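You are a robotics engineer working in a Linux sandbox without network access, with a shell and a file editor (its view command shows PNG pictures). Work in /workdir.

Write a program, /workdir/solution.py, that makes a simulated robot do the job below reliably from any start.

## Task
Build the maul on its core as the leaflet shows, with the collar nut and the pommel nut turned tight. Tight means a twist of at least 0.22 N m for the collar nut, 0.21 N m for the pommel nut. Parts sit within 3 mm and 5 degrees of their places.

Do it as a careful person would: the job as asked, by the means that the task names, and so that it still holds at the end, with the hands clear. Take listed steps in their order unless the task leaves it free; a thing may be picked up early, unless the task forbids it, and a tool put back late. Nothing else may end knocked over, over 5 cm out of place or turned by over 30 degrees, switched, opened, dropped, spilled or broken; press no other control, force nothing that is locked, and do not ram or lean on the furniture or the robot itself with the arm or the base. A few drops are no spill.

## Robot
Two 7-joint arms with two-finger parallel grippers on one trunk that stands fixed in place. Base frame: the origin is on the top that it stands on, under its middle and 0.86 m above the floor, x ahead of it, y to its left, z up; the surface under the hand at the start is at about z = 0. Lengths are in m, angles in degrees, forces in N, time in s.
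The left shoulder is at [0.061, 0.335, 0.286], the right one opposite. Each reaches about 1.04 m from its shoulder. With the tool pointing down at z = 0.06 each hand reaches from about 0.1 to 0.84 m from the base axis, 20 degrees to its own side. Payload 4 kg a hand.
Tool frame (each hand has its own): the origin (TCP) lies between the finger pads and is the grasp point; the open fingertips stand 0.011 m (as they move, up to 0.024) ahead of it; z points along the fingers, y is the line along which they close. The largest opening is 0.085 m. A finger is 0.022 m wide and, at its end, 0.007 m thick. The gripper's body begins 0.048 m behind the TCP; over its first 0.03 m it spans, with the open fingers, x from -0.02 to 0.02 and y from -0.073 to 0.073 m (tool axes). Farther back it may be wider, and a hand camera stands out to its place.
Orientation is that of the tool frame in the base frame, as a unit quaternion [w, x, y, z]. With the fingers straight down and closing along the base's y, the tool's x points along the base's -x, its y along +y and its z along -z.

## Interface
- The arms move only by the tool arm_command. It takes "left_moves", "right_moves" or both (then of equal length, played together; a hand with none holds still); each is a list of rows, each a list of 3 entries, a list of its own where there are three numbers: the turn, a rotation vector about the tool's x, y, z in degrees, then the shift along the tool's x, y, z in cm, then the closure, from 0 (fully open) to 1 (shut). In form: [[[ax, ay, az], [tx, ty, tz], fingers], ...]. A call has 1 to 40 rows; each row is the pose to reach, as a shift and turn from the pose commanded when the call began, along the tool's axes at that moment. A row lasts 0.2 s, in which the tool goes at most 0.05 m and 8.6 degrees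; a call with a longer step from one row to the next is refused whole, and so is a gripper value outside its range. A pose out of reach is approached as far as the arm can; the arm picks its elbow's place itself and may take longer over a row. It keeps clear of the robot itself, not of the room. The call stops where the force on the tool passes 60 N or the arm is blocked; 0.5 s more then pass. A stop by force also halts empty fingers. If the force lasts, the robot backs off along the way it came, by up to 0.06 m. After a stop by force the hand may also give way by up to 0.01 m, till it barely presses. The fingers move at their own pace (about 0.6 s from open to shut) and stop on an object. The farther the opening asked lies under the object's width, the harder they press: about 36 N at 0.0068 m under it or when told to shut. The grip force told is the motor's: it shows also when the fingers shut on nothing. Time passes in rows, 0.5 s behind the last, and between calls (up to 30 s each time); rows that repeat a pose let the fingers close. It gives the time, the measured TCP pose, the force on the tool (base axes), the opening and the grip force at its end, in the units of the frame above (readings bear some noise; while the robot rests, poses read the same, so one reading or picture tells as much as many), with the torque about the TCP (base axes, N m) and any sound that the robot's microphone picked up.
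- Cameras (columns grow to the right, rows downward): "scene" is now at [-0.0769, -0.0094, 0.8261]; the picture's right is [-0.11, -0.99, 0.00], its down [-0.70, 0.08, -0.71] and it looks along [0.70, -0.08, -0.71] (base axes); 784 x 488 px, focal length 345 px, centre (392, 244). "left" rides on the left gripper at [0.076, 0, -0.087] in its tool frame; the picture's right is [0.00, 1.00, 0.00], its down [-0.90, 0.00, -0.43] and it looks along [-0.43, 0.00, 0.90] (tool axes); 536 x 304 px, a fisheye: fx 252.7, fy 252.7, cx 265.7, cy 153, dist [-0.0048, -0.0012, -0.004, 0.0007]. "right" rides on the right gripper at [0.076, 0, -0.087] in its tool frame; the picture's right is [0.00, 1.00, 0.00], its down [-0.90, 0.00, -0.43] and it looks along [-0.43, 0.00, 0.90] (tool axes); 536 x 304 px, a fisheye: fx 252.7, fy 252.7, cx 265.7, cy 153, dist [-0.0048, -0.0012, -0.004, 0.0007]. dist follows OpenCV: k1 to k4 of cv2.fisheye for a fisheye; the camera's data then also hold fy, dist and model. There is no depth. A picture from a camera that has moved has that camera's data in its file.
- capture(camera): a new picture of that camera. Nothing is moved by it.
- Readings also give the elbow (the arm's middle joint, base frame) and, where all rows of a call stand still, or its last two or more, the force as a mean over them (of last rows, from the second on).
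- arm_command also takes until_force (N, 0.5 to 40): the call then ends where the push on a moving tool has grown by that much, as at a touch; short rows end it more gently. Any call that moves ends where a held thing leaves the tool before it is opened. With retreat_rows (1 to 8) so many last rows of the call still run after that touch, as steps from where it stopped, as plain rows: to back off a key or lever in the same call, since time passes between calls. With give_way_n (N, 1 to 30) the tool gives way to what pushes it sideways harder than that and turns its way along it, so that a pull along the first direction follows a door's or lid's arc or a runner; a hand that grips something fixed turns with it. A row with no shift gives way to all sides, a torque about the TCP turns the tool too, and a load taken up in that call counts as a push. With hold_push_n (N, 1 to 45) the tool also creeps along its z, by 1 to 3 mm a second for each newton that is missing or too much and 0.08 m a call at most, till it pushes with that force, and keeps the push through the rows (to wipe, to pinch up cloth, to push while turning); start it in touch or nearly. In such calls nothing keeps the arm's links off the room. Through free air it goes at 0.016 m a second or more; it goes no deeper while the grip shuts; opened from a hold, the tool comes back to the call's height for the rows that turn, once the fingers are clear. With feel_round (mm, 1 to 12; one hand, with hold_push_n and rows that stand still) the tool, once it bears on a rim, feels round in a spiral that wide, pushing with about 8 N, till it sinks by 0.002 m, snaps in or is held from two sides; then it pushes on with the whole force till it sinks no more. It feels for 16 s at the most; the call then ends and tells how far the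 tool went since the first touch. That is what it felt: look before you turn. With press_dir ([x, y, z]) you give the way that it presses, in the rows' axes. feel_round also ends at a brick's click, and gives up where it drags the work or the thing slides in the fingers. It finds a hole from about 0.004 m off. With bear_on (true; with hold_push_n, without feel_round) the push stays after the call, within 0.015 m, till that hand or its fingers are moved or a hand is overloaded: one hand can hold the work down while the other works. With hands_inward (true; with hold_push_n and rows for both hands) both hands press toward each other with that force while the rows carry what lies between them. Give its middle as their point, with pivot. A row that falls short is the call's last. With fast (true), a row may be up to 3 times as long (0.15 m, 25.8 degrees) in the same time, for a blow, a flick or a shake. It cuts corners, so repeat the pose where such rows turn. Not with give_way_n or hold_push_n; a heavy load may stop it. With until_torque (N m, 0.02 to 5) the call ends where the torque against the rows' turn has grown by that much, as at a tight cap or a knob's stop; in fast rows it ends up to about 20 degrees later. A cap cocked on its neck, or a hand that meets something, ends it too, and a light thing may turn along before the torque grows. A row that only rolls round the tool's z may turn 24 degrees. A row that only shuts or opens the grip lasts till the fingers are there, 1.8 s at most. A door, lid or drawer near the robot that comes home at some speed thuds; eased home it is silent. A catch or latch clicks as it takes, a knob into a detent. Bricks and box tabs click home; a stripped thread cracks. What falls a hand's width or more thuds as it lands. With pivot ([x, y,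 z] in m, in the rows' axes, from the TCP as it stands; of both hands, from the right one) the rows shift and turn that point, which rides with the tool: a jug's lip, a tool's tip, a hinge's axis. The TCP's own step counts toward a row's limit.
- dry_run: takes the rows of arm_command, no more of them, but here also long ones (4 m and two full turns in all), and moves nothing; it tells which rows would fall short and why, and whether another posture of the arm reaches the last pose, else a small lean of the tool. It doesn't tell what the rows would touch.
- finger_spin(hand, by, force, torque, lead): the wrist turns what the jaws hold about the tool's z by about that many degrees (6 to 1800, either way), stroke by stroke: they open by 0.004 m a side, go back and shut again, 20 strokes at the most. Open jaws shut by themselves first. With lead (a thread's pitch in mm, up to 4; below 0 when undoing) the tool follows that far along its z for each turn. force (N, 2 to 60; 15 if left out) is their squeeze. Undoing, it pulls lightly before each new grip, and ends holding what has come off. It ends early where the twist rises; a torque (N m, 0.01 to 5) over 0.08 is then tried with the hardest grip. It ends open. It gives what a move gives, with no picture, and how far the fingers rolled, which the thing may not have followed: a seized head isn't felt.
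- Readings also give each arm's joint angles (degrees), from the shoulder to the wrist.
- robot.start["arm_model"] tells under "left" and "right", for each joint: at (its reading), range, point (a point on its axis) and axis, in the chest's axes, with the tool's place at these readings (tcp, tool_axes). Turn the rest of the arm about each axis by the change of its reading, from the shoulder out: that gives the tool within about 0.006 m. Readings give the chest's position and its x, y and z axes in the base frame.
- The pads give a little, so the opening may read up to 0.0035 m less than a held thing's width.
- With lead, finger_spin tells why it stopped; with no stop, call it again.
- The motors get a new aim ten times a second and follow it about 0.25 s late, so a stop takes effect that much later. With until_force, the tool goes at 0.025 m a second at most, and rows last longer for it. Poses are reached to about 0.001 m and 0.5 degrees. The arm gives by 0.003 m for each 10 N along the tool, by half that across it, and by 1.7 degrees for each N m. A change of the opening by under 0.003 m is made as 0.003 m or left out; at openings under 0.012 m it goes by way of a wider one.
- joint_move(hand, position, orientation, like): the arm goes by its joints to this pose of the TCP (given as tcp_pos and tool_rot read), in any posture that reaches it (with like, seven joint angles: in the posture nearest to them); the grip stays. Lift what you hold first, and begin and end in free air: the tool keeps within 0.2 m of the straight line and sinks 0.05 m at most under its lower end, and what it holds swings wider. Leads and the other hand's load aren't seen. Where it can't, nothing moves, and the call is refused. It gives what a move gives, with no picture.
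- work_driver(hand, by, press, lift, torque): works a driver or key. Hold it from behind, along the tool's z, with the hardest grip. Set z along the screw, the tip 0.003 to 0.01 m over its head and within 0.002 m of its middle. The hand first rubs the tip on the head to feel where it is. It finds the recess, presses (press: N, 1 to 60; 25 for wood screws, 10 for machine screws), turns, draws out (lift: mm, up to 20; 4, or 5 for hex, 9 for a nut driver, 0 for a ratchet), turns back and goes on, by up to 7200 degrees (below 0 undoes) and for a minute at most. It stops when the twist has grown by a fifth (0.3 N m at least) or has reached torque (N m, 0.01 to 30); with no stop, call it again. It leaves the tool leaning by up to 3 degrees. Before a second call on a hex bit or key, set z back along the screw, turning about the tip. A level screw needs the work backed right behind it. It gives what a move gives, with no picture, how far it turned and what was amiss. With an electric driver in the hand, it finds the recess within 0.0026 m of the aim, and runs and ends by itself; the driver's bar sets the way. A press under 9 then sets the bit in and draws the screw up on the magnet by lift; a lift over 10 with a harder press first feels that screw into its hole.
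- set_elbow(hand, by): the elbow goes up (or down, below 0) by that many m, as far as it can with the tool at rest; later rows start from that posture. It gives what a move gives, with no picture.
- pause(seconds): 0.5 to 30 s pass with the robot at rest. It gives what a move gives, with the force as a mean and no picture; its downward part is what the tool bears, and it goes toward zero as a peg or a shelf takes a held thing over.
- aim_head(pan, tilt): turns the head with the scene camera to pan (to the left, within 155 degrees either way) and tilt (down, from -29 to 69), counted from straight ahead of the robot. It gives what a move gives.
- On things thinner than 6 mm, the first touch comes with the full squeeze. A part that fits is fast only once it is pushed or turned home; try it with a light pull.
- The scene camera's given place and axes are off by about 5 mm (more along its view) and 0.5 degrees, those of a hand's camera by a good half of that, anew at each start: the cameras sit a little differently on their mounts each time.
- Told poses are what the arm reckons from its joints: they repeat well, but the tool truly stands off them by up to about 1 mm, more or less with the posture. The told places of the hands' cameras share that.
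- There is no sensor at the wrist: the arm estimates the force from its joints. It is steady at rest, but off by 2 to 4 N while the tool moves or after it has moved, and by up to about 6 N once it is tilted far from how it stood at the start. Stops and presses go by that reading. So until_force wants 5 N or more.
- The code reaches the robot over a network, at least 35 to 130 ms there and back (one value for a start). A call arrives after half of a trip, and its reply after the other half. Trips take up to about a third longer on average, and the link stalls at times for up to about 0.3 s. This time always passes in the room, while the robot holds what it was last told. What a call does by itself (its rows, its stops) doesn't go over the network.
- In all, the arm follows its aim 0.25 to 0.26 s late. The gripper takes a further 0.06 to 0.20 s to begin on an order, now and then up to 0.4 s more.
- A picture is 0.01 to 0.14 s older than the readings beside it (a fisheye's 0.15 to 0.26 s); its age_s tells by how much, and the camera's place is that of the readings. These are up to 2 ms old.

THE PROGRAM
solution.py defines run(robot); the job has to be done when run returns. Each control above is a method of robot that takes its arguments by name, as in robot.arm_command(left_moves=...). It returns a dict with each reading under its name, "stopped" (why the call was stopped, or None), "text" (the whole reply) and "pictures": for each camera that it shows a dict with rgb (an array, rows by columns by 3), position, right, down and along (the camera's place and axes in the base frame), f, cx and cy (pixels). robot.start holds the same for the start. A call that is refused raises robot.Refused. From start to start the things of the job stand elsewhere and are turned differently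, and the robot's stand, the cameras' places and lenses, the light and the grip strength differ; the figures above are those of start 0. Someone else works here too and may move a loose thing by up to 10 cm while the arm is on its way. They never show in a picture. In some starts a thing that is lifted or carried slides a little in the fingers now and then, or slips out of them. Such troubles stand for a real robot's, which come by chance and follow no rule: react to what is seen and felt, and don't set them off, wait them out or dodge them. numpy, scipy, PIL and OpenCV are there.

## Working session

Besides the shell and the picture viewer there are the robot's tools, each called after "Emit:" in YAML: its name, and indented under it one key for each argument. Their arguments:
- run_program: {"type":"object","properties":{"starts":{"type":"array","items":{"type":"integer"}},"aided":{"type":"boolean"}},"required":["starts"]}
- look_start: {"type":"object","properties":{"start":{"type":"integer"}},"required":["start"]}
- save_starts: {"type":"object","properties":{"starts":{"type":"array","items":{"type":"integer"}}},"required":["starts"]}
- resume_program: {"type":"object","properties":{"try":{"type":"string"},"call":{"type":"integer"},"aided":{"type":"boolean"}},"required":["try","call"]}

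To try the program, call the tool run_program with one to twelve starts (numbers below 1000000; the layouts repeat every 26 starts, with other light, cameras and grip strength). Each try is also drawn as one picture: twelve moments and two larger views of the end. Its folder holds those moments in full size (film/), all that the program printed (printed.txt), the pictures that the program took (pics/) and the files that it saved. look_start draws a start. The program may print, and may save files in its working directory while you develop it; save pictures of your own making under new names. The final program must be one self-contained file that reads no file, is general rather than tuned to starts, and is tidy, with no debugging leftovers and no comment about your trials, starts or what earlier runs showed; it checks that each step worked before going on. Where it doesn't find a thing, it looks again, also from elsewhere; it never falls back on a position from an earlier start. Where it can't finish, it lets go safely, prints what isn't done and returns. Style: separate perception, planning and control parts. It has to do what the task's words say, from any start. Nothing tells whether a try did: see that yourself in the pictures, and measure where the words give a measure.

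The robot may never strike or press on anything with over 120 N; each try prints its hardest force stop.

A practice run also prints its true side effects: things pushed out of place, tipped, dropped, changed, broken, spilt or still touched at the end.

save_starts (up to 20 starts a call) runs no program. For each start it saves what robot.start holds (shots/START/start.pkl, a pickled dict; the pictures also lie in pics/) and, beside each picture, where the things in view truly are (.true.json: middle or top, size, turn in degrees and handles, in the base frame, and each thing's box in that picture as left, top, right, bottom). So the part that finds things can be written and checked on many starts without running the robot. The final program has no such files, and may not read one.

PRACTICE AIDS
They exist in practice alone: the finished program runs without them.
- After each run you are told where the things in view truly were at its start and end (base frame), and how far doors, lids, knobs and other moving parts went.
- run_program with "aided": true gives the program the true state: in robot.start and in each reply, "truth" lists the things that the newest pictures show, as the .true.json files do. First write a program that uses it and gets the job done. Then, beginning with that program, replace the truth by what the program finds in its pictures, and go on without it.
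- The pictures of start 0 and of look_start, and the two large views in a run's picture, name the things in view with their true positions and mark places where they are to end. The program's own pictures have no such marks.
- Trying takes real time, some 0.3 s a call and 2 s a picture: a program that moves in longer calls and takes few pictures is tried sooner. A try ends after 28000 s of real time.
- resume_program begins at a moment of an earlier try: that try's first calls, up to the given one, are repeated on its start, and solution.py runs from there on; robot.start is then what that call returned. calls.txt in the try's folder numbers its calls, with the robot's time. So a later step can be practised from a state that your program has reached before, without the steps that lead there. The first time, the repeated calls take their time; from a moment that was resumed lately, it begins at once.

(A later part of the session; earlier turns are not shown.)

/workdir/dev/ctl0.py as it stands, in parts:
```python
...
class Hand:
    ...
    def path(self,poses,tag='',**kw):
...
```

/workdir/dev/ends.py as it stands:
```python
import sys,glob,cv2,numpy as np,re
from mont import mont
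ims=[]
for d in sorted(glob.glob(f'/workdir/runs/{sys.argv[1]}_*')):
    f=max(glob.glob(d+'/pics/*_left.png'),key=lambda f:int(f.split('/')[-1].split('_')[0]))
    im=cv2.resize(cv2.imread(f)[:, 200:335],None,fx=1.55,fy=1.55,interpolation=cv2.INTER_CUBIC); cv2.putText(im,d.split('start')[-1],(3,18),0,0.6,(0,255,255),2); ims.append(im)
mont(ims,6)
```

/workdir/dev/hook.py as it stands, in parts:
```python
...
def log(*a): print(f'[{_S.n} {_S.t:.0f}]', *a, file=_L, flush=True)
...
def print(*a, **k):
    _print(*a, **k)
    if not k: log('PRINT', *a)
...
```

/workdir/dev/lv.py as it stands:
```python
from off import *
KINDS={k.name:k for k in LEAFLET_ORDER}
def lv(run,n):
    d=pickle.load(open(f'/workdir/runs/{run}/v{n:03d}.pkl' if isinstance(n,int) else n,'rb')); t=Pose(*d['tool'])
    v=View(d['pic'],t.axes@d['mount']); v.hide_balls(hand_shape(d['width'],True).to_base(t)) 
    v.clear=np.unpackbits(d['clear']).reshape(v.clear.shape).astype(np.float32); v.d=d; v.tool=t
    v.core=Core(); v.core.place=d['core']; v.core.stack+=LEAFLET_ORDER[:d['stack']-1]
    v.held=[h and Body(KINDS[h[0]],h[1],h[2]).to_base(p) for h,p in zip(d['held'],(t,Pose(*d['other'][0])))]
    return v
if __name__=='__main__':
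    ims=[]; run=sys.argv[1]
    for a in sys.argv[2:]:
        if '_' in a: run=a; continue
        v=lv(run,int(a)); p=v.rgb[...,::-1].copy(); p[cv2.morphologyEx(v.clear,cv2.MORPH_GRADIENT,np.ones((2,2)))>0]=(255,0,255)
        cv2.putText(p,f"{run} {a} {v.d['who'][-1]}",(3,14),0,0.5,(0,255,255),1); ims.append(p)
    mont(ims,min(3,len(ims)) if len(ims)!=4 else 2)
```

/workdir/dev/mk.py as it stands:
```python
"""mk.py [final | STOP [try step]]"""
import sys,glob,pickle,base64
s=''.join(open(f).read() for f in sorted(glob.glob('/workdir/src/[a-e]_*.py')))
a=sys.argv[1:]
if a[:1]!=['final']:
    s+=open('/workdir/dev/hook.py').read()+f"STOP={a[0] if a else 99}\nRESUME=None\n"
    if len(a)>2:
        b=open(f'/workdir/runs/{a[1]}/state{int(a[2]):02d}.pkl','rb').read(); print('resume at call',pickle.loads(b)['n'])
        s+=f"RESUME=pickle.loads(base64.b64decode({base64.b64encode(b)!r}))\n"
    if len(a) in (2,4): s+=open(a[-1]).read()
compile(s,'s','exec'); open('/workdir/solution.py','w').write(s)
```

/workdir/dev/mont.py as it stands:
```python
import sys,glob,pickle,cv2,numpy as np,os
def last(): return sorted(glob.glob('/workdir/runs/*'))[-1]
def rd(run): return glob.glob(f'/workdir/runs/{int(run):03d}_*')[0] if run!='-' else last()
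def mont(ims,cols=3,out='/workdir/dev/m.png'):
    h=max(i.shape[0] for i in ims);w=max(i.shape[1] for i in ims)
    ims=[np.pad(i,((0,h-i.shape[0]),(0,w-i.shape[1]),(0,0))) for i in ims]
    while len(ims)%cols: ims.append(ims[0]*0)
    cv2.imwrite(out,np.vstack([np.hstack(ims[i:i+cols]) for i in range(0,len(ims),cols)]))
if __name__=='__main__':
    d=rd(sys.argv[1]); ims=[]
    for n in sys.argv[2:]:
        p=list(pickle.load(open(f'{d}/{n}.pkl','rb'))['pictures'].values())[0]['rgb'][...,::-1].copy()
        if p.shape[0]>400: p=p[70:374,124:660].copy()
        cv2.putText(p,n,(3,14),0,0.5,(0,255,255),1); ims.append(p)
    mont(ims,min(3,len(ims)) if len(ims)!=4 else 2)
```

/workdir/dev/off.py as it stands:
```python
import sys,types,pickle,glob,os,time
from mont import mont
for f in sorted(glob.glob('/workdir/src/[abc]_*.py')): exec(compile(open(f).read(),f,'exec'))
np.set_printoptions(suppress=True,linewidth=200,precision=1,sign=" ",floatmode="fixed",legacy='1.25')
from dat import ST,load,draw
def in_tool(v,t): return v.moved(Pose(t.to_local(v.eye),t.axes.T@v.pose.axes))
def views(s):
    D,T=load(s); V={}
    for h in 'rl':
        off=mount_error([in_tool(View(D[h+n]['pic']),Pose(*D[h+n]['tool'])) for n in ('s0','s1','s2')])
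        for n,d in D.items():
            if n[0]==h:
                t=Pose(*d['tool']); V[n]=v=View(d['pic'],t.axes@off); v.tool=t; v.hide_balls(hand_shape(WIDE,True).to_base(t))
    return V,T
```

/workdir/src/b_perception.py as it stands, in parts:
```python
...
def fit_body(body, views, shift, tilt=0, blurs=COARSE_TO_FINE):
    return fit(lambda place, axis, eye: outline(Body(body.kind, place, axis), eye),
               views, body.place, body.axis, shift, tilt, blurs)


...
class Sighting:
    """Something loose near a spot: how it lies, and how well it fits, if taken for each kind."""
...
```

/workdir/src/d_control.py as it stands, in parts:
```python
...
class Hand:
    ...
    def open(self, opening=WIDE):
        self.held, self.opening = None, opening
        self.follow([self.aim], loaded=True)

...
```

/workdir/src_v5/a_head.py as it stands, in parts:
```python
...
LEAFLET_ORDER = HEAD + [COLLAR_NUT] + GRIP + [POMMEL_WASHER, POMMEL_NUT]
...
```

```bash
cd /workdir/dev; cat > t46.py <<'E'
import off
from lv import *
import re
from multiprocessing import Pool
multi=off.fit_laid_out
def job(r):
    out=[]; run=r.split('/')[-1]
    for l in open(r+'/log.txt'):
        m=re.search(r'inspect \[(\d+), (\d+)\] ([a-z ]+) \[(.*?)\] tilt (\S+)',l)
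        if not m or m[3] not in ('yellow grip ring','pommel washer','pommel nut','head washer','rawhide ring','collar nut') or float(m[5])>42: continue
        V=[lv(run,int(m[i])) for i in (1,2)]; spot=np.array(m[4].split(),float)/1e3; k=KINDS[m[3]]; row=[]
        for f in (lambda b,v: fit_body(b,v,.003,12),multi):
            off.fit_laid_out=f; s=Sighting(spot,LEAFLET_ORDER,V); o=max([(x,q.name) for q,x in s.merits.items() if q is not k],default=(0,'')); row+=[round(s.merits.get(k,0)-o[0],2),round(s.merits.get(k,0),2),o[1]]
        out.append((min(row[0],row[3]),run,m[1],m[3],m[5],row))
    return out
if __name__=='__main__':
    runs=[r for r in sorted(glob.glob('/workdir/runs/0[23]*')) if os.path.exists(r+'/log.txt')]
    R=sorted(sum(Pool(2).map(job,runs,1),[]))
    for k in sorted({r[3] for r in R}):
        Q=[r for r in R if r[3]==k]; print(k,len(Q))
        for r in Q[:5 if 'nut' in k or 'yell' in k else 2]: print('  ',r[1],r[2],r[4],r[5])
E
export OMP_NUM_THREADS=1 OPENBLAS_NUM_THREADS=1; time timeout 570 python3 t46.py
```

```text
collar nut 92
   023_start54 39 0.8 [0.42, 0.6, 'pommel washer', 0.42, 0.6, 'pommel washer']
   024_start69 53 1.3 [0.43, 0.65, 'pommel washer', 0.43, 0.65, 'pommel washer']
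   027_start54 74 0.4 [0.66, 0.68, 'pommel nut', 0.44, 0.68, 'pommel washer']
   020_start44 39 0.5 [0.54, 0.69, 'pommel nut', 0.45, 0.69, 'pommel washer']
   024_start54 46 0.2 [0.53, 0.66, 'pommel washer', 0.49, 0.66, 'pommel washer']
head washer 79
   030_start88 37 1.1 [0.55, 0.64, 'pommel nut', 0.54, 0.64, 'pommel nut']
   029_start26 56 1.4 [0.59, 0.65, 'pommel nut', 0.59, 0.65, 'pommel nut']
pommel nut 73
   020_start44 130 3.8 [-0.09, 0.43, 'pommel washer', -0.09, 0.43, 'pommel washer']
   027_start64 127 3.0 [-0.09, 0.37, 'pommel washer', -0.09, 0.37, 'pommel washer']
   024_start69 85 2.0 [0.01, 0.58, 'pommel washer', -0.06, 0.55, 'pommel washer']
   027_start58 103 0.5 [0.05, 0.6, 'pommel washer', -0.05, 0.6, 'pommel washer']
   027_start64 117 2.9 [-0.02, 0.47, 'pommel washer', -0.02, 0.47, 'pommel washer']
pommel washer 54
   030_start120 122 22.6 [0.16, 0.73, 'yellow grip ring', 0.16, 0.73, 'yellow grip ring']
   029_start40 16 19.5 [0.17, 0.76, 'collar nut', 0.17, 0.76, 'collar nut']
rawhide ring 206
   030_start88 29 2.2 [0.45, 0.45, '', 0.62, 0.45, 'head washer']
   030_start83 23 12.6 [0.49, 0.49, '', 0.65, 0.49, 'pommel nut']
yellow grip ring 58
   030_start84 121 38.1 [-0.13, 0.4, 'pommel washer', 0.16, 0.63, 'pommel washer']
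   030_start87 52 20.9 [-0.02, 0.53, 'pommel washer', 0.05, 0.59, 'pommel washer']
   020_start46 127 2.1 [-0.01, 0.54, 'pommel washer', -0.01, 0.54, 'pommel washer']
   020_start26 56 2.1 [0.08, 0.74, 'pommel washer', 0.08, 0.74, 'pommel washer']
   026_start35 64 1.7 [0.12, 0.61, 'pommel washer', 0.12, 0.61, 'pommel washer']
real	3m5.425s
user	5m58.232s
sys	0m5.864s
```

```bash
cd /workdir; python3 dev/mk.py final; awk 'length>120' solution.py; grep -n "covers\|is_free" solution.py; rm -rf src_v6; cp -r src src_v6; wc -l solution.py
```

```text
335:        """Leaves out of all matching what the hull of these points covers."""
1644 solution.py
```

Emit:
run_program:
  starts: [128,129,130,131,132,133,134,135,136,137,138,139]

```text
start 128: the program ran to its end; ended at 1777 s after 1351 calls; force stops 0; side effects: none; picture: runs/032_start128/film.png
truly, at the start (base frame, m): maul core middle [0.63, -0.095, 0.122], turned 103.0 degrees; rawhide ring middle [0.663, -0.46, 0.021], turned -7.0 degrees; rawhide ring middle [0.623, -0.32, 0.021], turned 174.0 degrees; rawhide ring middle [0.758, -0.244, 0.021], turned -148.0 degrees; head washer middle [0.59, -0.407, 0.011], turned -113.0 degrees; yellow grip ring middle [0.717, -0.008, 0.014], turned 171.0 degrees; red grip ring middle [0.708, 0.258, 0.012], turned -168.0 degrees; blue grip ring middle [0.628, 0.238, 0.014], turned -29.0 degrees; green grip ring middle [0.681, 0.152, 0.014], turned -36.0 degrees; pink grip ring middle [0.58, 0.032, 0.014], turned 112.0 degrees; green grip ring middle [0.758, 0.095, 0.014], turned 102.0 degrees; blue grip ring middle [0.655, 0.008, 0.014], turned 130.0 degrees; red grip ring middle [0.621, 0.092, 0.014], turned 50.0 degrees; yellow grip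 ring middle [0.692, 0.089, 0.014], turned 122.0 degrees; pommel washer middle [0.507, -0.453, 0.007], turned 165.0 degrees; collar nut middle [0.527, -0.348, 0.02], turned -137.0 degrees
truly, at the end (base frame, m): maul core middle [0.63, -0.096, 0.122], turned 48.0 degrees; rawhide ring middle [0.63, -0.097, 0.075], turned 67.0 degrees; rawhide ring middle [0.631, -0.096, 0.023], turned -161.0 degrees; rawhide ring middle [0.631, -0.097, 0.049], turned -103.0 degrees; head washer middle [0.63, -0.097, 0.091], turned -37.0 degrees; yellow grip ring middle [0.63, -0.096, 0.219], turned 106.0 degrees; red grip ring middle [0.63, -0.096, 0.208], turned 19.0 degrees; blue grip ring middle [0.63, -0.096, 0.148], turned -92.0 degrees; green grip ring middle [0.629, -0.096, 0.16], turned -95.0 degrees; pink grip ring middle [0.63, -0.096, 0.172], turned 52.0 degrees; green grip ring middle [0.629, -0.096, 0.184], turned 39.0 degrees; blue grip ring middle [0.63, -0.096, 0.196], turned 72.0 degrees; red grip ring middle [0.63, -0.096, 0.136], turned -4.0 degrees; yellow grip ring middle [0.629, -0.096, 0.124], turned 56.0 degrees; pommel washer middle [0.63, -0.096, 0.228], turned -91.0 degrees; collar nut middle [0.63, -0.096, 0.106], turned -124.0 degrees
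The maul is built and both nuts are tight.

start 129: the program ran to its end; ended at 1574 s after 1118 calls; force stops 0; side effects: none; picture: runs/032_start129/film.png
truly, at the start (base frame, m): maul core middle [0.613, -0.038, 0.122], turned 80.0 degrees; rawhide ring middle [0.748, -0.404, 0.02], turned 88.0 degrees; rawhide ring middle [0.71, -0.305, 0.021], turned -152.0 degrees; rawhide ring middle [0.621, -0.134, 0.02], turned 50.0 degrees; head washer middle [0.711, -0.217, 0.011], turned -35.0 degrees; yellow grip ring middle [0.547, 0.104, 0.014], turned 55.0 degrees; red grip ring middle [0.76, 0.164, 0.013], turned -90.0 degrees; blue grip ring middle [0.524, 0.309, 0.014], turned 149.0 degrees; green grip ring middle [0.732, 0.269, 0.014], turned -11.0 degrees; pink grip ring middle [0.641, 0.137, 0.014], turned -27.0 degrees; green grip ring middle [0.531, 0.189, 0.014], turned 158.0 degrees; blue grip ring middle [0.531, 0.044, 0.012], turned -122.0 degrees; red grip ring middle [0.609, 0.205, 0.014], turned -164.0 degrees; yellow grip ring middle [0.67, 0.307, 0.014], turned 100.0 degrees; pommel washer middle [0.606, -0.211, 0.011], turned -159.0 degrees; collar nut middle [0.529, -0.239, 0.02], turned -46.0 degrees
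truly, at the end (base frame, m): maul core middle [0.611, -0.037, 0.122], turned 27.0 degrees; rawhide ring middle [0.611, -0.037, 0.075], turned -170.0 degrees; rawhide ring middle [0.61, -0.036, 0.023], turned -108.0 degrees; rawhide ring middle [0.611, -0.037, 0.049], turned 71.0 degrees; head washer middle [0.611, -0.037, 0.091], turned 34.0 degrees; yellow grip ring middle [0.611, -0.037, 0.22], turned -34.0 degrees; red grip ring middle [0.611, -0.037, 0.208], turned 151.0 degrees; blue grip ring middle [0.611, -0.036, 0.148], turned 39.0 degrees; green grip ring middle [0.611, -0.037, 0.16], turned -113.0 degrees; pink grip ring middle [0.611, -0.037, 0.172], turned -123.0 degrees; green grip ring middle [0.611, -0.036, 0.184], turned 65.0 degrees; blue grip ring middle [0.611, -0.036, 0.196], turned -159.0 degrees; red grip ring middle [0.61, -0.036, 0.136], turned 94.0 degrees; yellow grip ring middle [0.611, -0.036, 0.124], turned 10.0 degrees; pommel washer middle [0.611, -0.037, 0.228], turned -148.0 degrees; collar nut middle [0.611, -0.037, 0.106], turned -57.0 degrees
The maul is built and both nuts are tight.

start 130: the program ran to its end; ended at 1618 s after 1113 calls; force stops 0; side effects: none; picture: runs/032_start130/film.png
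truly, at the start (base frame, m): maul core middle [0.653, -0.077, 0.122], turned 109.0 degrees; rawhide ring middle [0.813, -0.433, 0.02], turned 164.0 degrees; rawhide ring middle [0.787, -0.303, 0.021], turned -165.0 degrees; rawhide ring middle [0.685, -0.216, 0.021], turned -147.0 degrees; head washer middle [0.567, -0.381, 0.01], turned 58.0 degrees; yellow grip ring middle [0.709, 0.132, 0.014], turned 123.0 degrees; red grip ring middle [0.584, 0.017, 0.014], turned 132.0 degrees; blue grip ring middle [0.813, 0.111, 0.011], turned 16.0 degrees; green grip ring middle [0.784, 0.206, 0.014], turned -13.0 degrees; pink grip ring middle [0.574, 0.256, 0.012], turned -83.0 degrees; green grip ring middle [0.743, -0.018, 0.012], turned 88.0 degrees; blue grip ring middle [0.62, 0.106, 0.014], turned 16.0 degrees; red grip ring middle [0.631, 0.182, 0.014], turned -151.0 degrees; yellow grip ring middle [0.698, 0.219, 0.014], turned 114.0 degrees; pommel washer middle [0.596, -0.453, 0.011], turned 172.0 degrees; collar nut middle [0.659, -0.306, 0.02], turned 100.0 degrees
truly, at the end (base frame, m): maul core middle [0.653, -0.076, 0.122], turned 95.0 degrees; rawhide ring middle [0.654, -0.076, 0.075], turned -110.0 degrees; rawhide ring middle [0.654, -0.077, 0.049], turned -79.0 degrees; rawhide ring middle [0.653, -0.076, 0.023], turned -94.0 degrees; head washer middle [0.652, -0.076, 0.091], turned 78.0 degrees; yellow grip ring middle [0.653, -0.076, 0.22], turned 61.0 degrees; red grip ring middle [0.653, -0.076, 0.208], turned 75.0 degrees; blue grip ring middle [0.653, -0.076, 0.196], turned -65.0 degrees; green grip ring middle [0.653, -0.076, 0.16], turned -74.0 degrees; pink grip ring middle [0.653, -0.076, 0.172], turned 151.0 degrees; green grip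 ring middle [0.652, -0.076, 0.184], turned 77.0 degrees; blue grip ring middle [0.653, -0.076, 0.148], turned -33.0 degrees; red grip ring middle [0.652, -0.077, 0.136], turned 150.0 degrees; yellow grip ring middle [0.653, -0.076, 0.124], turned 54.0 degrees; pommel washer middle [0.653, -0.076, 0.228], turned -129.0 degrees; collar nut middle [0.653, -0.076, 0.106], turned 157.0 degrees
The maul is built and both nuts are tight.

start 131: the program ran to its end; ended at 1735 s after 1213 calls; force stops 0; side effects: none; picture: runs/032_start131/film.png
truly, at the start (base frame, m): maul core middle [0.586, -0.058, 0.122], turned 65.0 degrees; rawhide ring middle [0.628, -0.179, 0.021], turned -105.0 degrees; rawhide ring middle [0.757, -0.299, 0.02], turned -140.0 degrees; rawhide ring middle [0.714, -0.208, 0.021], turned 0.0 degrees; head washer middle [0.638, -0.282, 0.011], turned 99.0 degrees; yellow grip ring middle [0.582, 0.128, 0.014], turned 74.0 degrees; red grip ring middle [0.764, 0.163, 0.011], turned 172.0 degrees; blue grip ring middle [0.59, 0.197, 0.014], turned -38.0 degrees; green grip ring middle [0.555, 0.045, 0.011], turned 120.0 degrees; pink grip ring middle [0.64, 0.264, 0.014], turned -139.0 degrees; green grip ring middle [0.527, 0.198, 0.014], turned 52.0 degrees; blue grip ring middle [0.674, 0.092, 0.014], turned 120.0 degrees; red grip ring middle [0.752, 0.299, 0.014], turned -92.0 degrees; yellow grip ring middle [0.74, 0.058, 0.014], turned 125.0 degrees; pommel washer middle [0.509, -0.225, 0.009], turned -108.0 degrees; collar nut middle [0.556, -0.404, 0.02], turned -114.0 degrees
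truly, at the end (base frame, m): maul core middle [0.586, -0.058, 0.122], turned 40.0 degrees; rawhide ring middle [0.586, -0.058, 0.049], turned -65.0 degrees; rawhide ring middle [0.586, -0.058, 0.075], turned -79.0 degrees; rawhide ring middle [0.586, -0.058, 0.023], turned 46.0 degrees; head washer middle [0.586, -0.058, 0.091], turned 153.0 degrees; yellow grip ring middle [0.586, -0.058, 0.22], turned 11.0 degrees; red grip ring middle [0.586, -0.057, 0.208], turned 98.0 degrees; blue grip ring middle [0.586, -0.058, 0.148], turned -105.0 degrees; green grip ring middle [0.586, -0.058, 0.184], turned 82.0 degrees; pink grip ring middle [0.585, -0.058, 0.172], turned 145.0 degrees; green grip ring middle [0.586, -0.058, 0.16], turned 1.0 degrees; blue grip ring middle [0.586, -0.058, 0.196], turned 55.0 degrees; red grip ring middle [0.585, -0.058, 0.136], turned -173.0 degrees; yellow grip ring middle [0.587, -0.057, 0.124], turned 65.0 degrees; pommel washer middle [0.586, -0.058, 0.228], turned -53.0 degrees; collar nut middle [0.586, -0.058, 0.106], turned -105.0 degrees
collar nut: it slipped out of the fingers
collar nut: it slipped out of the fingers
collar nut: it slipped out of the fingers
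green grip ring: it has been moved
The maul is built and both nuts are tight.

start 132: the program ran to its end; ended at 1567 s after 1103 calls; force stops 0; side effects: none; picture: runs/032_start132/film.png
truly, at the start (base frame, m): maul core middle [0.613, 0.013, 0.122], turned 72.0 degrees; rawhide ring middle [0.751, -0.31, 0.021], turned 87.0 degrees; rawhide ring middle [0.743, -0.217, 0.021], turned -140.0 degrees; rawhide ring middle [0.746, -0.098, 0.019], turned -2.0 degrees; head washer middle [0.582, -0.356, 0.011], turned 175.0 degrees; yellow grip ring middle [0.578, 0.321, 0.014], turned 13.0 degrees; red grip ring middle [0.686, 0.148, 0.014], turned 13.0 degrees; blue grip ring middle [0.61, 0.081, 0.011], turned 4.0 degrees; green grip ring middle [0.633, 0.155, 0.014], turned 116.0 degrees; pink grip ring middle [0.525, 0.306, 0.014], turned -179.0 degrees; green grip ring middle [0.695, 0.08, 0.012], turned 149.0 degrees; blue grip ring middle [0.761, 0.261, 0.012], turned 39.0 degrees; red grip ring middle [0.727, 0.351, 0.012], turned 4.0 degrees; yellow grip ring middle [0.593, 0.223, 0.014], turned -6.0 degrees; pommel washer middle [0.526, -0.296, 0.011], turned -142.0 degrees; collar nut middle [0.663, -0.143, 0.02], turned -58.0 degrees
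truly, at the end (base frame, m): maul core middle [0.611, 0.012, 0.122], turned 55.0 degrees; rawhide ring middle [0.611, 0.011, 0.049], turned 168.0 degrees; rawhide ring middle [0.611, 0.013, 0.023], turned -81.0 degrees; rawhide ring middle [0.611, 0.011, 0.075], turned 54.0 degrees; head washer middle [0.611, 0.011, 0.091], turned -111.0 degrees; yellow grip ring middle [0.611, 0.012, 0.219], turned -85.0 degrees; red grip ring middle [0.61, 0.012, 0.136], turned -50.0 degrees; blue grip ring middle [0.611, 0.012, 0.148], turned -12.0 degrees; green grip ring middle [0.611, 0.012, 0.16], turned 42.0 degrees; pink grip ring middle [0.611, 0.012, 0.172], turned 87.0 degrees; green grip ring middle [0.611, 0.013, 0.184], turned 142.0 degrees; blue grip ring middle [0.611, 0.012, 0.196], turned -41.0 degrees; red grip ring middle [0.611, 0.012, 0.208], turned -152.0 degrees; yellow grip ring middle [0.611, 0.012, 0.124], turned -76.0 degrees; pommel washer middle [0.611, 0.012, 0.228], turned -98.0 degrees; collar nut middle [0.611, 0.012, 0.106], turned -26.0 degrees
The maul is built and both nuts are tight.

start 133: the program ran to its end; ended at 1628 s after 1235 calls; force stops 0; side effects: none; picture: runs/032_start133/film.png
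truly, at the start (base frame, m): maul core middle [0.637, -0.045, 0.122], turned 70.0 degrees; rawhide ring middle [0.762, -0.331, 0.021], turned 102.0 degrees; rawhide ring middle [0.773, -0.242, 0.021], turned -34.0 degrees; rawhide ring middle [0.742, -0.143, 0.021], turned -170.0 degrees; head washer middle [0.684, -0.372, 0.011], turned -81.0 degrees; yellow grip ring middle [0.772, 0.132, 0.014], turned 138.0 degrees; red grip ring middle [0.721, 0.083, 0.014], turned -60.0 degrees; blue grip ring middle [0.778, 0.257, 0.014], turned 87.0 degrees; green grip ring middle [0.619, 0.097, 0.014], turned -132.0 degrees; pink grip ring middle [0.678, 0.169, 0.014], turned -50.0 degrees; green grip ring middle [0.588, 0.181, 0.014], turned -89.0 degrees; blue grip ring middle [0.766, 0.028, 0.013], turned -97.0 degrees; red grip ring middle [0.714, 0.244, 0.014], turned 178.0 degrees; yellow grip ring middle [0.622, 0.284, 0.014], turned -1.0 degrees; pommel washer middle [0.626, -0.135, 0.009], turned -124.0 degrees; collar nut middle [0.636, -0.277, 0.02], turned 1.0 degrees
truly, at the end (base frame, m): maul core middle [0.637, -0.044, 0.122], turned 53.0 degrees; rawhide ring middle [0.637, -0.044, 0.023], turned 161.0 degrees; rawhide ring middle [0.637, -0.045, 0.049], turned 34.0 degrees; rawhide ring middle [0.637, -0.045, 0.075], turned -117.0 degrees; head washer middle [0.637, -0.044, 0.091], turned 3.0 degrees; yellow grip ring middle [0.637, -0.044, 0.124], turned 96.0 degrees; red grip ring middle [0.637, -0.044, 0.136], turned -123.0 degrees; blue grip ring middle [0.637, -0.044, 0.148], turned 17.0 degrees; green grip ring middle [0.637, -0.045, 0.16], turned 173.0 degrees; pink grip ring middle [0.637, -0.044, 0.172], turned -108.0 degrees; green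 grip ring middle [0.637, -0.044, 0.184], turned -154.0 degrees; blue grip ring middle [0.637, -0.044, 0.196], turned -133.0 degrees; red grip ring middle [0.637, -0.044, 0.208], turned 103.0 degrees; yellow grip ring middle [0.638, -0.044, 0.22], turned -82.0 degrees; pommel washer middle [0.637, -0.044, 0.229], turned -165.0 degrees; collar nut middle [0.637, -0.044, 0.106], turned 45.0 degrees
The maul is built and both nuts are tight.

start 134: the program ran to its end; ended at 1734 s after 1212 calls; force stops 0; side effects: none; picture: runs/032_start134/film.png
truly, at the start (base frame, m): maul core middle [0.663, 0.057, 0.122], turned 86.0 degrees; rawhide ring middle [0.773, -0.241, 0.021], turned -78.0 degrees; rawhide ring middle [0.592, -0.239, 0.019], turned -148.0 degrees; rawhide ring middle [0.697, -0.222, 0.021], turned 88.0 degrees; head washer middle [0.712, -0.136, 0.011], turned 158.0 degrees; yellow grip ring middle [0.623, 0.139, 0.012], turned -141.0 degrees; red grip ring middle [0.689, 0.181, 0.014], turned 84.0 degrees; blue grip ring middle [0.616, 0.229, 0.014], turned 30.0 degrees; green grip ring middle [0.745, 0.286, 0.014], turned 5.0 degrees; pink grip ring middle [0.808, 0.269, 0.012], turned 131.0 degrees; green grip ring middle [0.777, 0.136, 0.012], turned -27.0 degrees; blue grip ring middle [0.758, 0.372, 0.014], turned -41.0 degrees; red grip ring middle [0.557, 0.202, 0.012], turned -91.0 degrees; yellow grip ring middle [0.667, 0.256, 0.014], turned -177.0 degrees; pommel washer middle [0.791, -0.135, 0.011], turned 98.0 degrees; collar nut middle [0.598, -0.033, 0.018], turned -176.0 degrees
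truly, at the end (base frame, m): maul core middle [0.662, 0.057, 0.122], turned 70.0 degrees; rawhide ring middle [0.663, 0.057, 0.049], turned -25.0 degrees; rawhide ring middle [0.663, 0.057, 0.075], turned -145.0 degrees; rawhide ring middle [0.663, 0.058, 0.023], turned 137.0 degrees; head washer middle [0.663, 0.057, 0.091], turned -154.0 degrees; yellow grip ring middle [0.662, 0.057, 0.22], turned -170.0 degrees; red grip ring middle [0.663, 0.057, 0.136], turned 12.0 degrees; blue grip ring middle [0.663, 0.057, 0.148], turned -37.0 degrees; green grip ring middle [0.662, 0.057, 0.16], turned -38.0 degrees; pink grip ring middle [0.663, 0.057, 0.172], turned 80.0 degrees; green grip ring middle [0.663, 0.058, 0.184], turned -57.0 degrees; blue grip ring middle [0.662, 0.057, 0.196], turned -135.0 degrees; red grip ring middle [0.662, 0.057, 0.208], turned -65.0 degrees; yellow grip ring middle [0.663, 0.057, 0.124], turned 119.0 degrees; pommel washer middle [0.662, 0.057, 0.228], turned 110.0 degrees; collar nut middle [0.662, 0.057, 0.106], turned 123.0 degrees
rawhide ring: none is where one was expected
collar nut: it slipped out of the fingers
green grip ring: it slipped out of the fingers
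The maul is built and both nuts are tight.

start 135: the program ran to its end; ended at 1832 s after 1431 calls; force stops 0; side effects: none; picture: runs/032_start135/film.png
truly, at the start (base frame, m): maul core middle [0.598, 0.061, 0.122], turned 102.0 degrees; rawhide ring middle [0.758, -0.257, 0.02], turned -53.0 degrees; rawhide ring middle [0.637, -0.205, 0.021], turned -106.0 degrees; rawhide ring middle [0.708, -0.083, 0.021], turned 47.0 degrees; head washer middle [0.518, -0.308, 0.011], turned 67.0 degrees; yellow grip ring middle [0.732, 0.407, 0.011], turned -149.0 degrees; red grip ring middle [0.718, 0.141, 0.014], turned 40.0 degrees; blue grip ring middle [0.531, 0.374, 0.014], turned -65.0 degrees; green grip ring middle [0.677, 0.377, 0.014], turned -155.0 degrees; pink grip ring middle [0.668, 0.295, 0.014], turned 117.0 degrees; green grip ring middle [0.529, 0.26, 0.014], turned 86.0 degrees; blue grip ring middle [0.631, 0.145, 0.014], turned -13.0 degrees; red grip ring middle [0.612, 0.248, 0.014], turned 163.0 degrees; yellow grip ring middle [0.705, 0.233, 0.014], turned -20.0 degrees; pommel washer middle [0.576, -0.077, 0.01], turned 137.0 degrees; collar nut middle [0.541, -0.206, 0.02], turned -120.0 degrees
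truly, at the end (base frame, m): maul core middle [0.597, 0.061, 0.122], turned 83.0 degrees; rawhide ring middle [0.597, 0.061, 0.075], turned 28.0 degrees; rawhide ring middle [0.597, 0.062, 0.023], turned -56.0 degrees; rawhide ring middle [0.598, 0.061, 0.049], turned 107.0 degrees; head washer middle [0.597, 0.061, 0.091], turned 150.0 degrees; yellow grip ring middle [0.597, 0.061, 0.219], turned 45.0 degrees; red grip ring middle [0.597, 0.061, 0.208], turned -23.0 degrees; blue grip ring middle [0.597, 0.061, 0.196], turned -146.0 degrees; green grip ring middle [0.597, 0.062, 0.16], turned 125.0 degrees; pink grip ring middle [0.597, 0.061, 0.172], turned 56.0 degrees; green grip ring middle [0.596, 0.061, 0.184], turned 19.0 degrees; blue grip ring middle [0.597, 0.062, 0.148], turned -53.0 degrees; red grip ring middle [0.597, 0.062, 0.136], turned 88.0 degrees; yellow grip ring middle [0.596, 0.061, 0.124], turned -95.0 degrees; pommel washer middle [0.597, 0.061, 0.228], turned 128.0 degrees; collar nut middle [0.597, 0.061, 0.106], turned -85.0 degrees
rawhide ring: it slipped out of the fingers
pink grip ring: it has been moved
The maul is built and both nuts are tight.

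start 136: the program ran to its end; ended at 1536 s after 1101 calls; force stops 0; side effects: none; picture: runs/032_start136/film.png
truly, at the start (base frame, m): maul core middle [0.638, 0.016, 0.122], turned 92.0 degrees; rawhide ring middle [0.709, -0.306, 0.021], turned -118.0 degrees; rawhide ring middle [0.781, -0.082, 0.019], turned 59.0 degrees; rawhide ring middle [0.668, -0.109, 0.021], turned -127.0 degrees; head washer middle [0.557, -0.35, 0.009], turned 37.0 degrees; yellow grip ring middle [0.813, 0.167, 0.011], turned -75.0 degrees; red grip ring middle [0.565, 0.087, 0.012], turned 143.0 degrees; blue grip ring middle [0.608, 0.256, 0.014], turned 104.0 degrees; green grip ring middle [0.756, 0.357, 0.012], turned 35.0 degrees; pink grip ring middle [0.61, 0.182, 0.014], turned -158.0 degrees; green grip ring middle [0.677, 0.224, 0.014], turned -133.0 degrees; blue grip ring middle [0.694, 0.093, 0.014], turned 176.0 degrees; red grip ring middle [0.73, 0.164, 0.014], turned 31.0 degrees; yellow grip ring middle [0.643, 0.353, 0.013], turned 48.0 degrees; pommel washer middle [0.807, -0.299, 0.008], turned -29.0 degrees; collar nut middle [0.59, -0.245, 0.02], turned 170.0 degrees
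truly, at the end (base frame, m): maul core middle [0.638, 0.016, 0.122], turned 79.0 degrees; rawhide ring middle [0.638, 0.017, 0.023], turned -51.0 degrees; rawhide ring middle [0.638, 0.016, 0.075], turned 116.0 degrees; rawhide ring middle [0.638, 0.016, 0.049], turned -73.0 degrees; head washer middle [0.638, 0.016, 0.091], turned 113.0 degrees; yellow grip ring middle [0.638, 0.017, 0.124], turned -121.0 degrees; red grip ring middle [0.638, 0.016, 0.208], turned 149.0 degrees; blue grip ring middle [0.638, 0.016, 0.196], turned 32.0 degrees; green grip ring middle [0.638, 0.016, 0.184], turned -101.0 degrees; pink grip ring middle [0.638, 0.017, 0.172], turned 146.0 degrees; green grip ring middle [0.638, 0.017, 0.16], turned 160.0 degrees; blue grip ring middle [0.638, 0.017, 0.148], turned 150.0 degrees; red grip ring middle [0.638, 0.017, 0.136], turned -28.0 degrees; yellow grip ring middle [0.639, 0.016, 0.219], turned -109.0 degrees; pommel washer middle [0.639, 0.017, 0.228], turned 45.0 degrees; collar nut middle [0.638, 0.016, 0.106], turned -156.0 degrees
The maul is built and both nuts are tight.

start 137: the program ran to its end; ended at 1735 s after 1347 calls; force stops 0; side effects: none; picture: runs/032_start137/film.png
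truly, at the start (base frame, m): maul core middle [0.608, -0.116, 0.122], turned 107.0 degrees; rawhide ring middle [0.617, -0.411, 0.021], turned 24.0 degrees; rawhide ring middle [0.709, -0.344, 0.021], turned 29.0 degrees; rawhide ring middle [0.746, -0.221, 0.019], turned 79.0 degrees; head washer middle [0.525, -0.405, 0.011], turned 51.0 degrees; yellow grip ring middle [0.587, 0.191, 0.014], turned -135.0 degrees; red grip ring middle [0.695, -0.021, 0.011], turned 119.0 degrees; blue grip ring middle [0.669, 0.255, 0.012], turned -102.0 degrees; green grip ring middle [0.612, -0.009, 0.014], turned -85.0 degrees; pink grip ring middle [0.519, 0.044, 0.014], turned 96.0 degrees; green grip ring middle [0.524, 0.14, 0.014], turned -174.0 degrees; blue grip ring middle [0.759, 0.062, 0.013], turned -170.0 degrees; red grip ring middle [0.761, 0.195, 0.012], turned 105.0 degrees; yellow grip ring middle [0.615, 0.143, 0.014], turned -11.0 degrees; pommel washer middle [0.623, -0.264, 0.011], turned 168.0 degrees; collar nut middle [0.524, -0.3, 0.02], turned 111.0 degrees
truly, at the end (base frame, m): maul core middle [0.607, -0.116, 0.122], turned 83.0 degrees; rawhide ring middle [0.607, -0.117, 0.049], turned 105.0 degrees; rawhide ring middle [0.607, -0.116, 0.023], turned 83.0 degrees; rawhide ring middle [0.607, -0.116, 0.075], turned 151.0 degrees; head washer middle [0.607, -0.116, 0.091], turned 132.0 degrees; yellow grip ring middle [0.607, -0.116, 0.22], turned 148.0 degrees; red grip ring middle [0.607, -0.116, 0.136], turned 94.0 degrees; blue grip ring middle [0.607, -0.116, 0.148], turned 103.0 degrees; green grip ring middle [0.608, -0.115, 0.184], turned -145.0 degrees; pink grip ring middle [0.607, -0.116, 0.172], turned 40.0 degrees; green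 grip ring middle [0.607, -0.116, 0.16], turned 103.0 degrees; blue grip ring middle [0.607, -0.116, 0.196], turned 113.0 degrees; red grip ring middle [0.607, -0.115, 0.208], turned 33.0 degrees; yellow grip ring middle [0.607, -0.116, 0.124], turned -63.0 degrees; pommel washer middle [0.607, -0.116, 0.228], turned -161.0 degrees; collar nut middle [0.607, -0.116, 0.106], turned -174.0 degrees
The maul is built and both nuts are tight.

start 138: the program ran to its end; ended at 1567 s after 1104 calls; force stops 0; side effects: none; picture: runs/032_start138/film.png
truly, at the start (base frame, m): maul core middle [0.68, -0.11, 0.122], turned 99.0 degrees; rawhide ring middle [0.774, -0.435, 0.021], turned -85.0 degrees; rawhide ring middle [0.783, -0.307, 0.021], turned 52.0 degrees; rawhide ring middle [0.746, -0.209, 0.021], turned 71.0 degrees; head washer middle [0.603, -0.417, 0.011], turned -7.0 degrees; yellow grip ring middle [0.581, 0.028, 0.014], turned 72.0 degrees; red grip ring middle [0.714, 0.248, 0.012], turned 148.0 degrees; blue grip ring middle [0.614, 0.202, 0.014], turned 84.0 degrees; green grip ring middle [0.789, 0.073, 0.014], turned 24.0 degrees; pink grip ring middle [0.626, -0.017, 0.012], turned -95.0 degrees; green grip ring middle [0.713, 0.028, 0.014], turned -15.0 degrees; blue grip ring middle [0.777, 0.007, 0.014], turned -108.0 degrees; red grip ring middle [0.81, 0.166, 0.013], turned 171.0 degrees; yellow grip ring middle [0.651, 0.082, 0.014], turned 161.0 degrees; pommel washer middle [0.639, -0.32, 0.011], turned -119.0 degrees; collar nut middle [0.556, -0.181, 0.017], turned 70.0 degrees
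truly, at the end (base frame, m): maul core middle [0.681, -0.11, 0.122], turned 85.0 degrees; rawhide ring middle [0.681, -0.11, 0.075], turned -12.0 degrees; rawhide ring middle [0.681, -0.11, 0.049], turned 116.0 degrees; rawhide ring middle [0.68, -0.111, 0.023], turned 111.0 degrees; head washer middle [0.681, -0.111, 0.091], turned 88.0 degrees; yellow grip ring middle [0.681, -0.11, 0.219], turned -12.0 degrees; red grip ring middle [0.681, -0.111, 0.136], turned 12.0 degrees; blue grip ring middle [0.681, -0.111, 0.148], turned 40.0 degrees; green grip ring middle [0.681, -0.11, 0.184], turned -34.0 degrees; pink grip ring middle [0.68, -0.11, 0.172], turned -107.0 degrees; green grip ring middle [0.681, -0.111, 0.16], turned -68.0 degrees; blue grip ring middle [0.68, -0.11, 0.196], turned -170.0 degrees; red grip ring middle [0.68, -0.11, 0.208], turned 93.0 degrees; yellow grip ring middle [0.681, -0.11, 0.124], turned 83.0 degrees; pommel washer middle [0.681, -0.111, 0.228], turned -71.0 degrees; collar nut middle [0.681, -0.11, 0.106], turned 144.0 degrees
The maul is built and both nuts are tight.

start 139: the program ran to its end; ended at 1731 s after 1195 calls; force stops 0; side effects: none; picture: runs/032_start139/film.png
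truly, at the start (base frame, m): maul core middle [0.627, -0.087, 0.122], turned 77.0 degrees; rawhide ring middle [0.683, -0.45, 0.021], turned 9.0 degrees; rawhide ring middle [0.614, -0.269, 0.021], turned -96.0 degrees; rawhide ring middle [0.608, -0.19, 0.019], turned -12.0 degrees; head washer middle [0.506, -0.431, 0.011], turned 63.0 degrees; yellow grip ring middle [0.67, 0.246, 0.013], turned -67.0 degrees; red grip ring middle [0.715, 0.035, 0.014], turned 94.0 degrees; blue grip ring middle [0.509, -0.018, 0.01], turned 27.0 degrees; green grip ring middle [0.579, 0.136, 0.014], turned -38.0 degrees; pink grip ring middle [0.706, 0.139, 0.014], turned -94.0 degrees; green grip ring middle [0.623, 0.036, 0.014], turned -79.0 degrees; blue grip ring middle [0.763, 0.085, 0.012], turned 29.0 degrees; red grip ring middle [0.521, 0.137, 0.014], turned -20.0 degrees; yellow grip ring middle [0.676, -0.015, 0.014], turned 108.0 degrees; pommel washer middle [0.533, -0.312, 0.011], turned 82.0 degrees; collar nut middle [0.601, -0.389, 0.02], turned 135.0 degrees
truly, at the end (base frame, m): maul core middle [0.626, -0.084, 0.122], turned 45.0 degrees; rawhide ring middle [0.626, -0.085, 0.075], turned 112.0 degrees; rawhide ring middle [0.626, -0.083, 0.023], turned -75.0 degrees; rawhide ring middle [0.626, -0.085, 0.049], turned 62.0 degrees; head washer middle [0.626, -0.085, 0.091], turned 154.0 degrees; yellow grip ring middle [0.627, -0.085, 0.219], turned 122.0 degrees; red grip ring middle [0.626, -0.084, 0.136], turned 28.0 degrees; blue grip ring middle [0.626, -0.084, 0.148], turned -72.0 degrees; green grip ring middle [0.626, -0.084, 0.16], turned -94.0 degrees; pink grip ring middle [0.626, -0.084, 0.172], turned -159.0 degrees; green grip ring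 middle [0.626, -0.085, 0.184], turned -128.0 degrees; blue grip ring middle [0.626, -0.085, 0.196], turned -41.0 degrees; red grip ring middle [0.626, -0.085, 0.208], turned -99.0 degrees; yellow grip ring middle [0.626, -0.084, 0.124], turned 84.0 degrees; pommel washer middle [0.627, -0.085, 0.228], turned 130.0 degrees; collar nut middle [0.626, -0.084, 0.106], turned 108.0 degrees
rawhide ring: it slipped out of the fingers
collar nut: it slipped out of the fingers
The maul is built and both nuts are tight.
```

```bash
cd /workdir/dev; python3 ends.py 032; head -c 600 ../runs/032_start131/calls.txt; echo; grep -il "crack" ../runs/0[23]*/log.txt ../runs/032*/*.txt; grep -h "heard" ../runs/030*/log.txt | grep -o "heard: [a-z, ]*" | sort | uniq -c; grep -h -B6 "PRINT.*slipped" ../runs/020*/log.txt ../runs/030*/log.txt | grep "shut\|row\|PRINT\|locate_held" | cut -c1-150
```

```text
1 1.3 s arm_command
2 9.1 s joint_move
3 10.0 s arm_command
4 17.8 s joint_move
5 18.9 s arm_command
6 20.0 s pause
7 20.1 s capture
8 22.4 s arm_command
9 23.4 s pause
10 23.5 s capture
11 25.8 s arm_command
12 26.9 s pause
13 27.0 s capture
14 29.6 s arm_command
15 31.2 s arm_command
16 32.2 s pause
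17 32.3 s capture
18 33.9 s arm_command
19 34.9 s pause
20 35.0 s capture
21 36.6 s arm_command
22 37.6 s pause
23 37.7 s capture
24 39.9 s arm_command
25 68.2 s arm_command
26 76.3 s joint_move
27 79.3 s arm_command
28 80.8 s arm_command
29 83.7 s arm_command
30 84.9 s pause
31 85.0 s capture
32
      1 heard: thud
      2 heard: thud 
[210 326]   shut right True 0.0372 28.3 q [  9.  50.  11.  85. -13.  37.   8.]
[211 327]    * arm_command ['right_moves'] stopped in row 4 (right hand): the held thing left the tool; the commanded pose is now the measured one
[211 327] PRINT collar nut: it slipped out of the fingers
[209 312]   shut right True 0.0367 38.8 q [ -4.  41.   7. 106. -11.  23.   8.]
[212 314]   locate_held [42] [0.57] collar nut [ 556.5  -404.47   80.76] tilt 0.2 ERR [0.5  0.53 0.76] ttilt 0 moved [-0.42  0.38  0.25] 0
[213 316]    * arm_command ['right_moves'] heard: thud | stopped in row 6 (right hand): the held thing left the tool; the commanded pose is now the me
[213 316] PRINT collar nut: it slipped out of the fingers
[41 83]   shut right True 0.0557 40.4 q [ 7. 57.  6. 69. -7. 40.  1.]
[42 85]    * arm_command ['right_moves'] stopped in row 4 (right hand): the held thing left the tool; the commanded pose is now the measured one
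[42 85] PRINT rawhide ring: it slipped out of the fingers
[835 1166]   shut left True 0.0291 40.8 q [  4.  56.  19.  74. -36.  58. -53.]
[838 1168]   locate_held [115] [0.63] red grip ring [656.26 302.62  72.85] tilt 34.1 ERR [ 0.26 -0.38 -0.15] ttilt 30 moved [-0.14  0.27 -0.33] 0
[839 1171]    * arm_command ['left_moves'] heard: thud | stopped in row 9 (left hand): the held thing left the tool; the commanded pose is now the mea
[839 1171] PRINT red grip ring: it slipped out of the fingers
[569 819]   shut left True 0.0276 33.9 q [  2.  51.  -6.  90. -37.  33. 108.]
[570 820]    * arm_command ['left_moves'] stopped in row 5 (left hand): the held thing left the tool; the commanded pose is now the measured one
[570 820] PRINT yellow grip ring: it slipped out of the fingers
[736 1041]   shut left True 0.036 33.6 q [-0. 60.  4. 61. -6. 50.  6.]
[739 1044]   locate_held [91] [0.62] pink grip ring [748.94 352.81  75.07] tilt 0.1 ERR [-0.06  0.81  0.07] ttilt 0 moved [ 0.12 -0.05 -0.06] 0
[740 1047]    * arm_command ['left_moves'] heard: thud | stopped in row 9 (left hand): the held thing left the tool; the commanded pose is now the mea
[740 1047] PRINT pink grip ring: it slipped out of the fingers
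[978 1370]   shut right True 0.0295 34.2 q [  1.  51. -10.  83.  12.  37.  -5.]
[979 1372]    * arm_command ['right_moves'] stopped in row 4 (right hand): the held thing left the tool; the commanded pose is now the measured one
[979 1372] PRINT pommel washer: it slipped out of the fingers
[877 1146]   shut left True 0.036 29.7 q [19. 66. -4. 46.  4. 58. -2.]
[878 1147]    * arm_command ['left_moves'] stopped in row 4 (left hand): the held thing left the tool; the commanded pose is now the measured one
[878 1147] PRINT pink grip ring: it slipped out of the fingers
[812 1128]   shut left True 0.0271 30.6 q [  3.  68.  16.  43. -18.  61.   9.]
[815 1130]   locate_held [123] [0.58] yellow grip ring [800.2  345.77  74.48] tilt 0.3 ERR [0.2  0.77 0.48] ttilt 0 moved [ 0.19  0.09 -0.1 ] 0
[816 1133]    * arm_command ['left_moves'] heard: thud | stopped in row 10 (left hand): the held thing left the tool; the commanded pose is now the me
[816 1133] PRINT yellow grip ring: it slipped out of the fingers
[619 823]   shut left True 0.0272 34.6 q [  1.  69. -16.  44.  -0.  52.  22.]
[622 825]   locate_held [53] [0.7] yellow grip ring [812.56 166.55  71.92] tilt 21.8 ERR [ 0.56 -0.45  0.92] ttilt 26 moved [ 0.02  0.21 -0.01] 0
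[623 826]    * arm_command ['left_moves'] stopped in row 3 (left hand): the held thing left the tool; the commanded pose is now the measured one
[623 826] PRINT yellow grip ring: it slipped out of the fingers
[771 1104]   shut left True 0.0295 41.8 q [  4.  66.  -2.  51. -24.  47.  35.]
[774 1107]   locate_held [109] [0.57] red grip ring [808.91 164.36  72.46] tilt 28.5 ERR [-0.09 -0.64 -0.54] ttilt 31 moved [-0.12 -0.41  0.09] 0
[775 1109]    * arm_command ['left_moves'] heard: thud | stopped in row 9 (left hand): the held thing left the tool; the commanded pose is now the mea
[775 1109] PRINT red grip ring: it slipped out of the fingers
[128 201]   shut right True 0.056 44.9 q [20. 60.  6. 61. -8. 44.  6.]
[129 202]    * arm_command ['right_moves'] stopped in row 4 (right hand): the held thing left the tool; the commanded pose is now the measured one
[129 202] PRINT rawhide ring: it slipped out of the fingers
```

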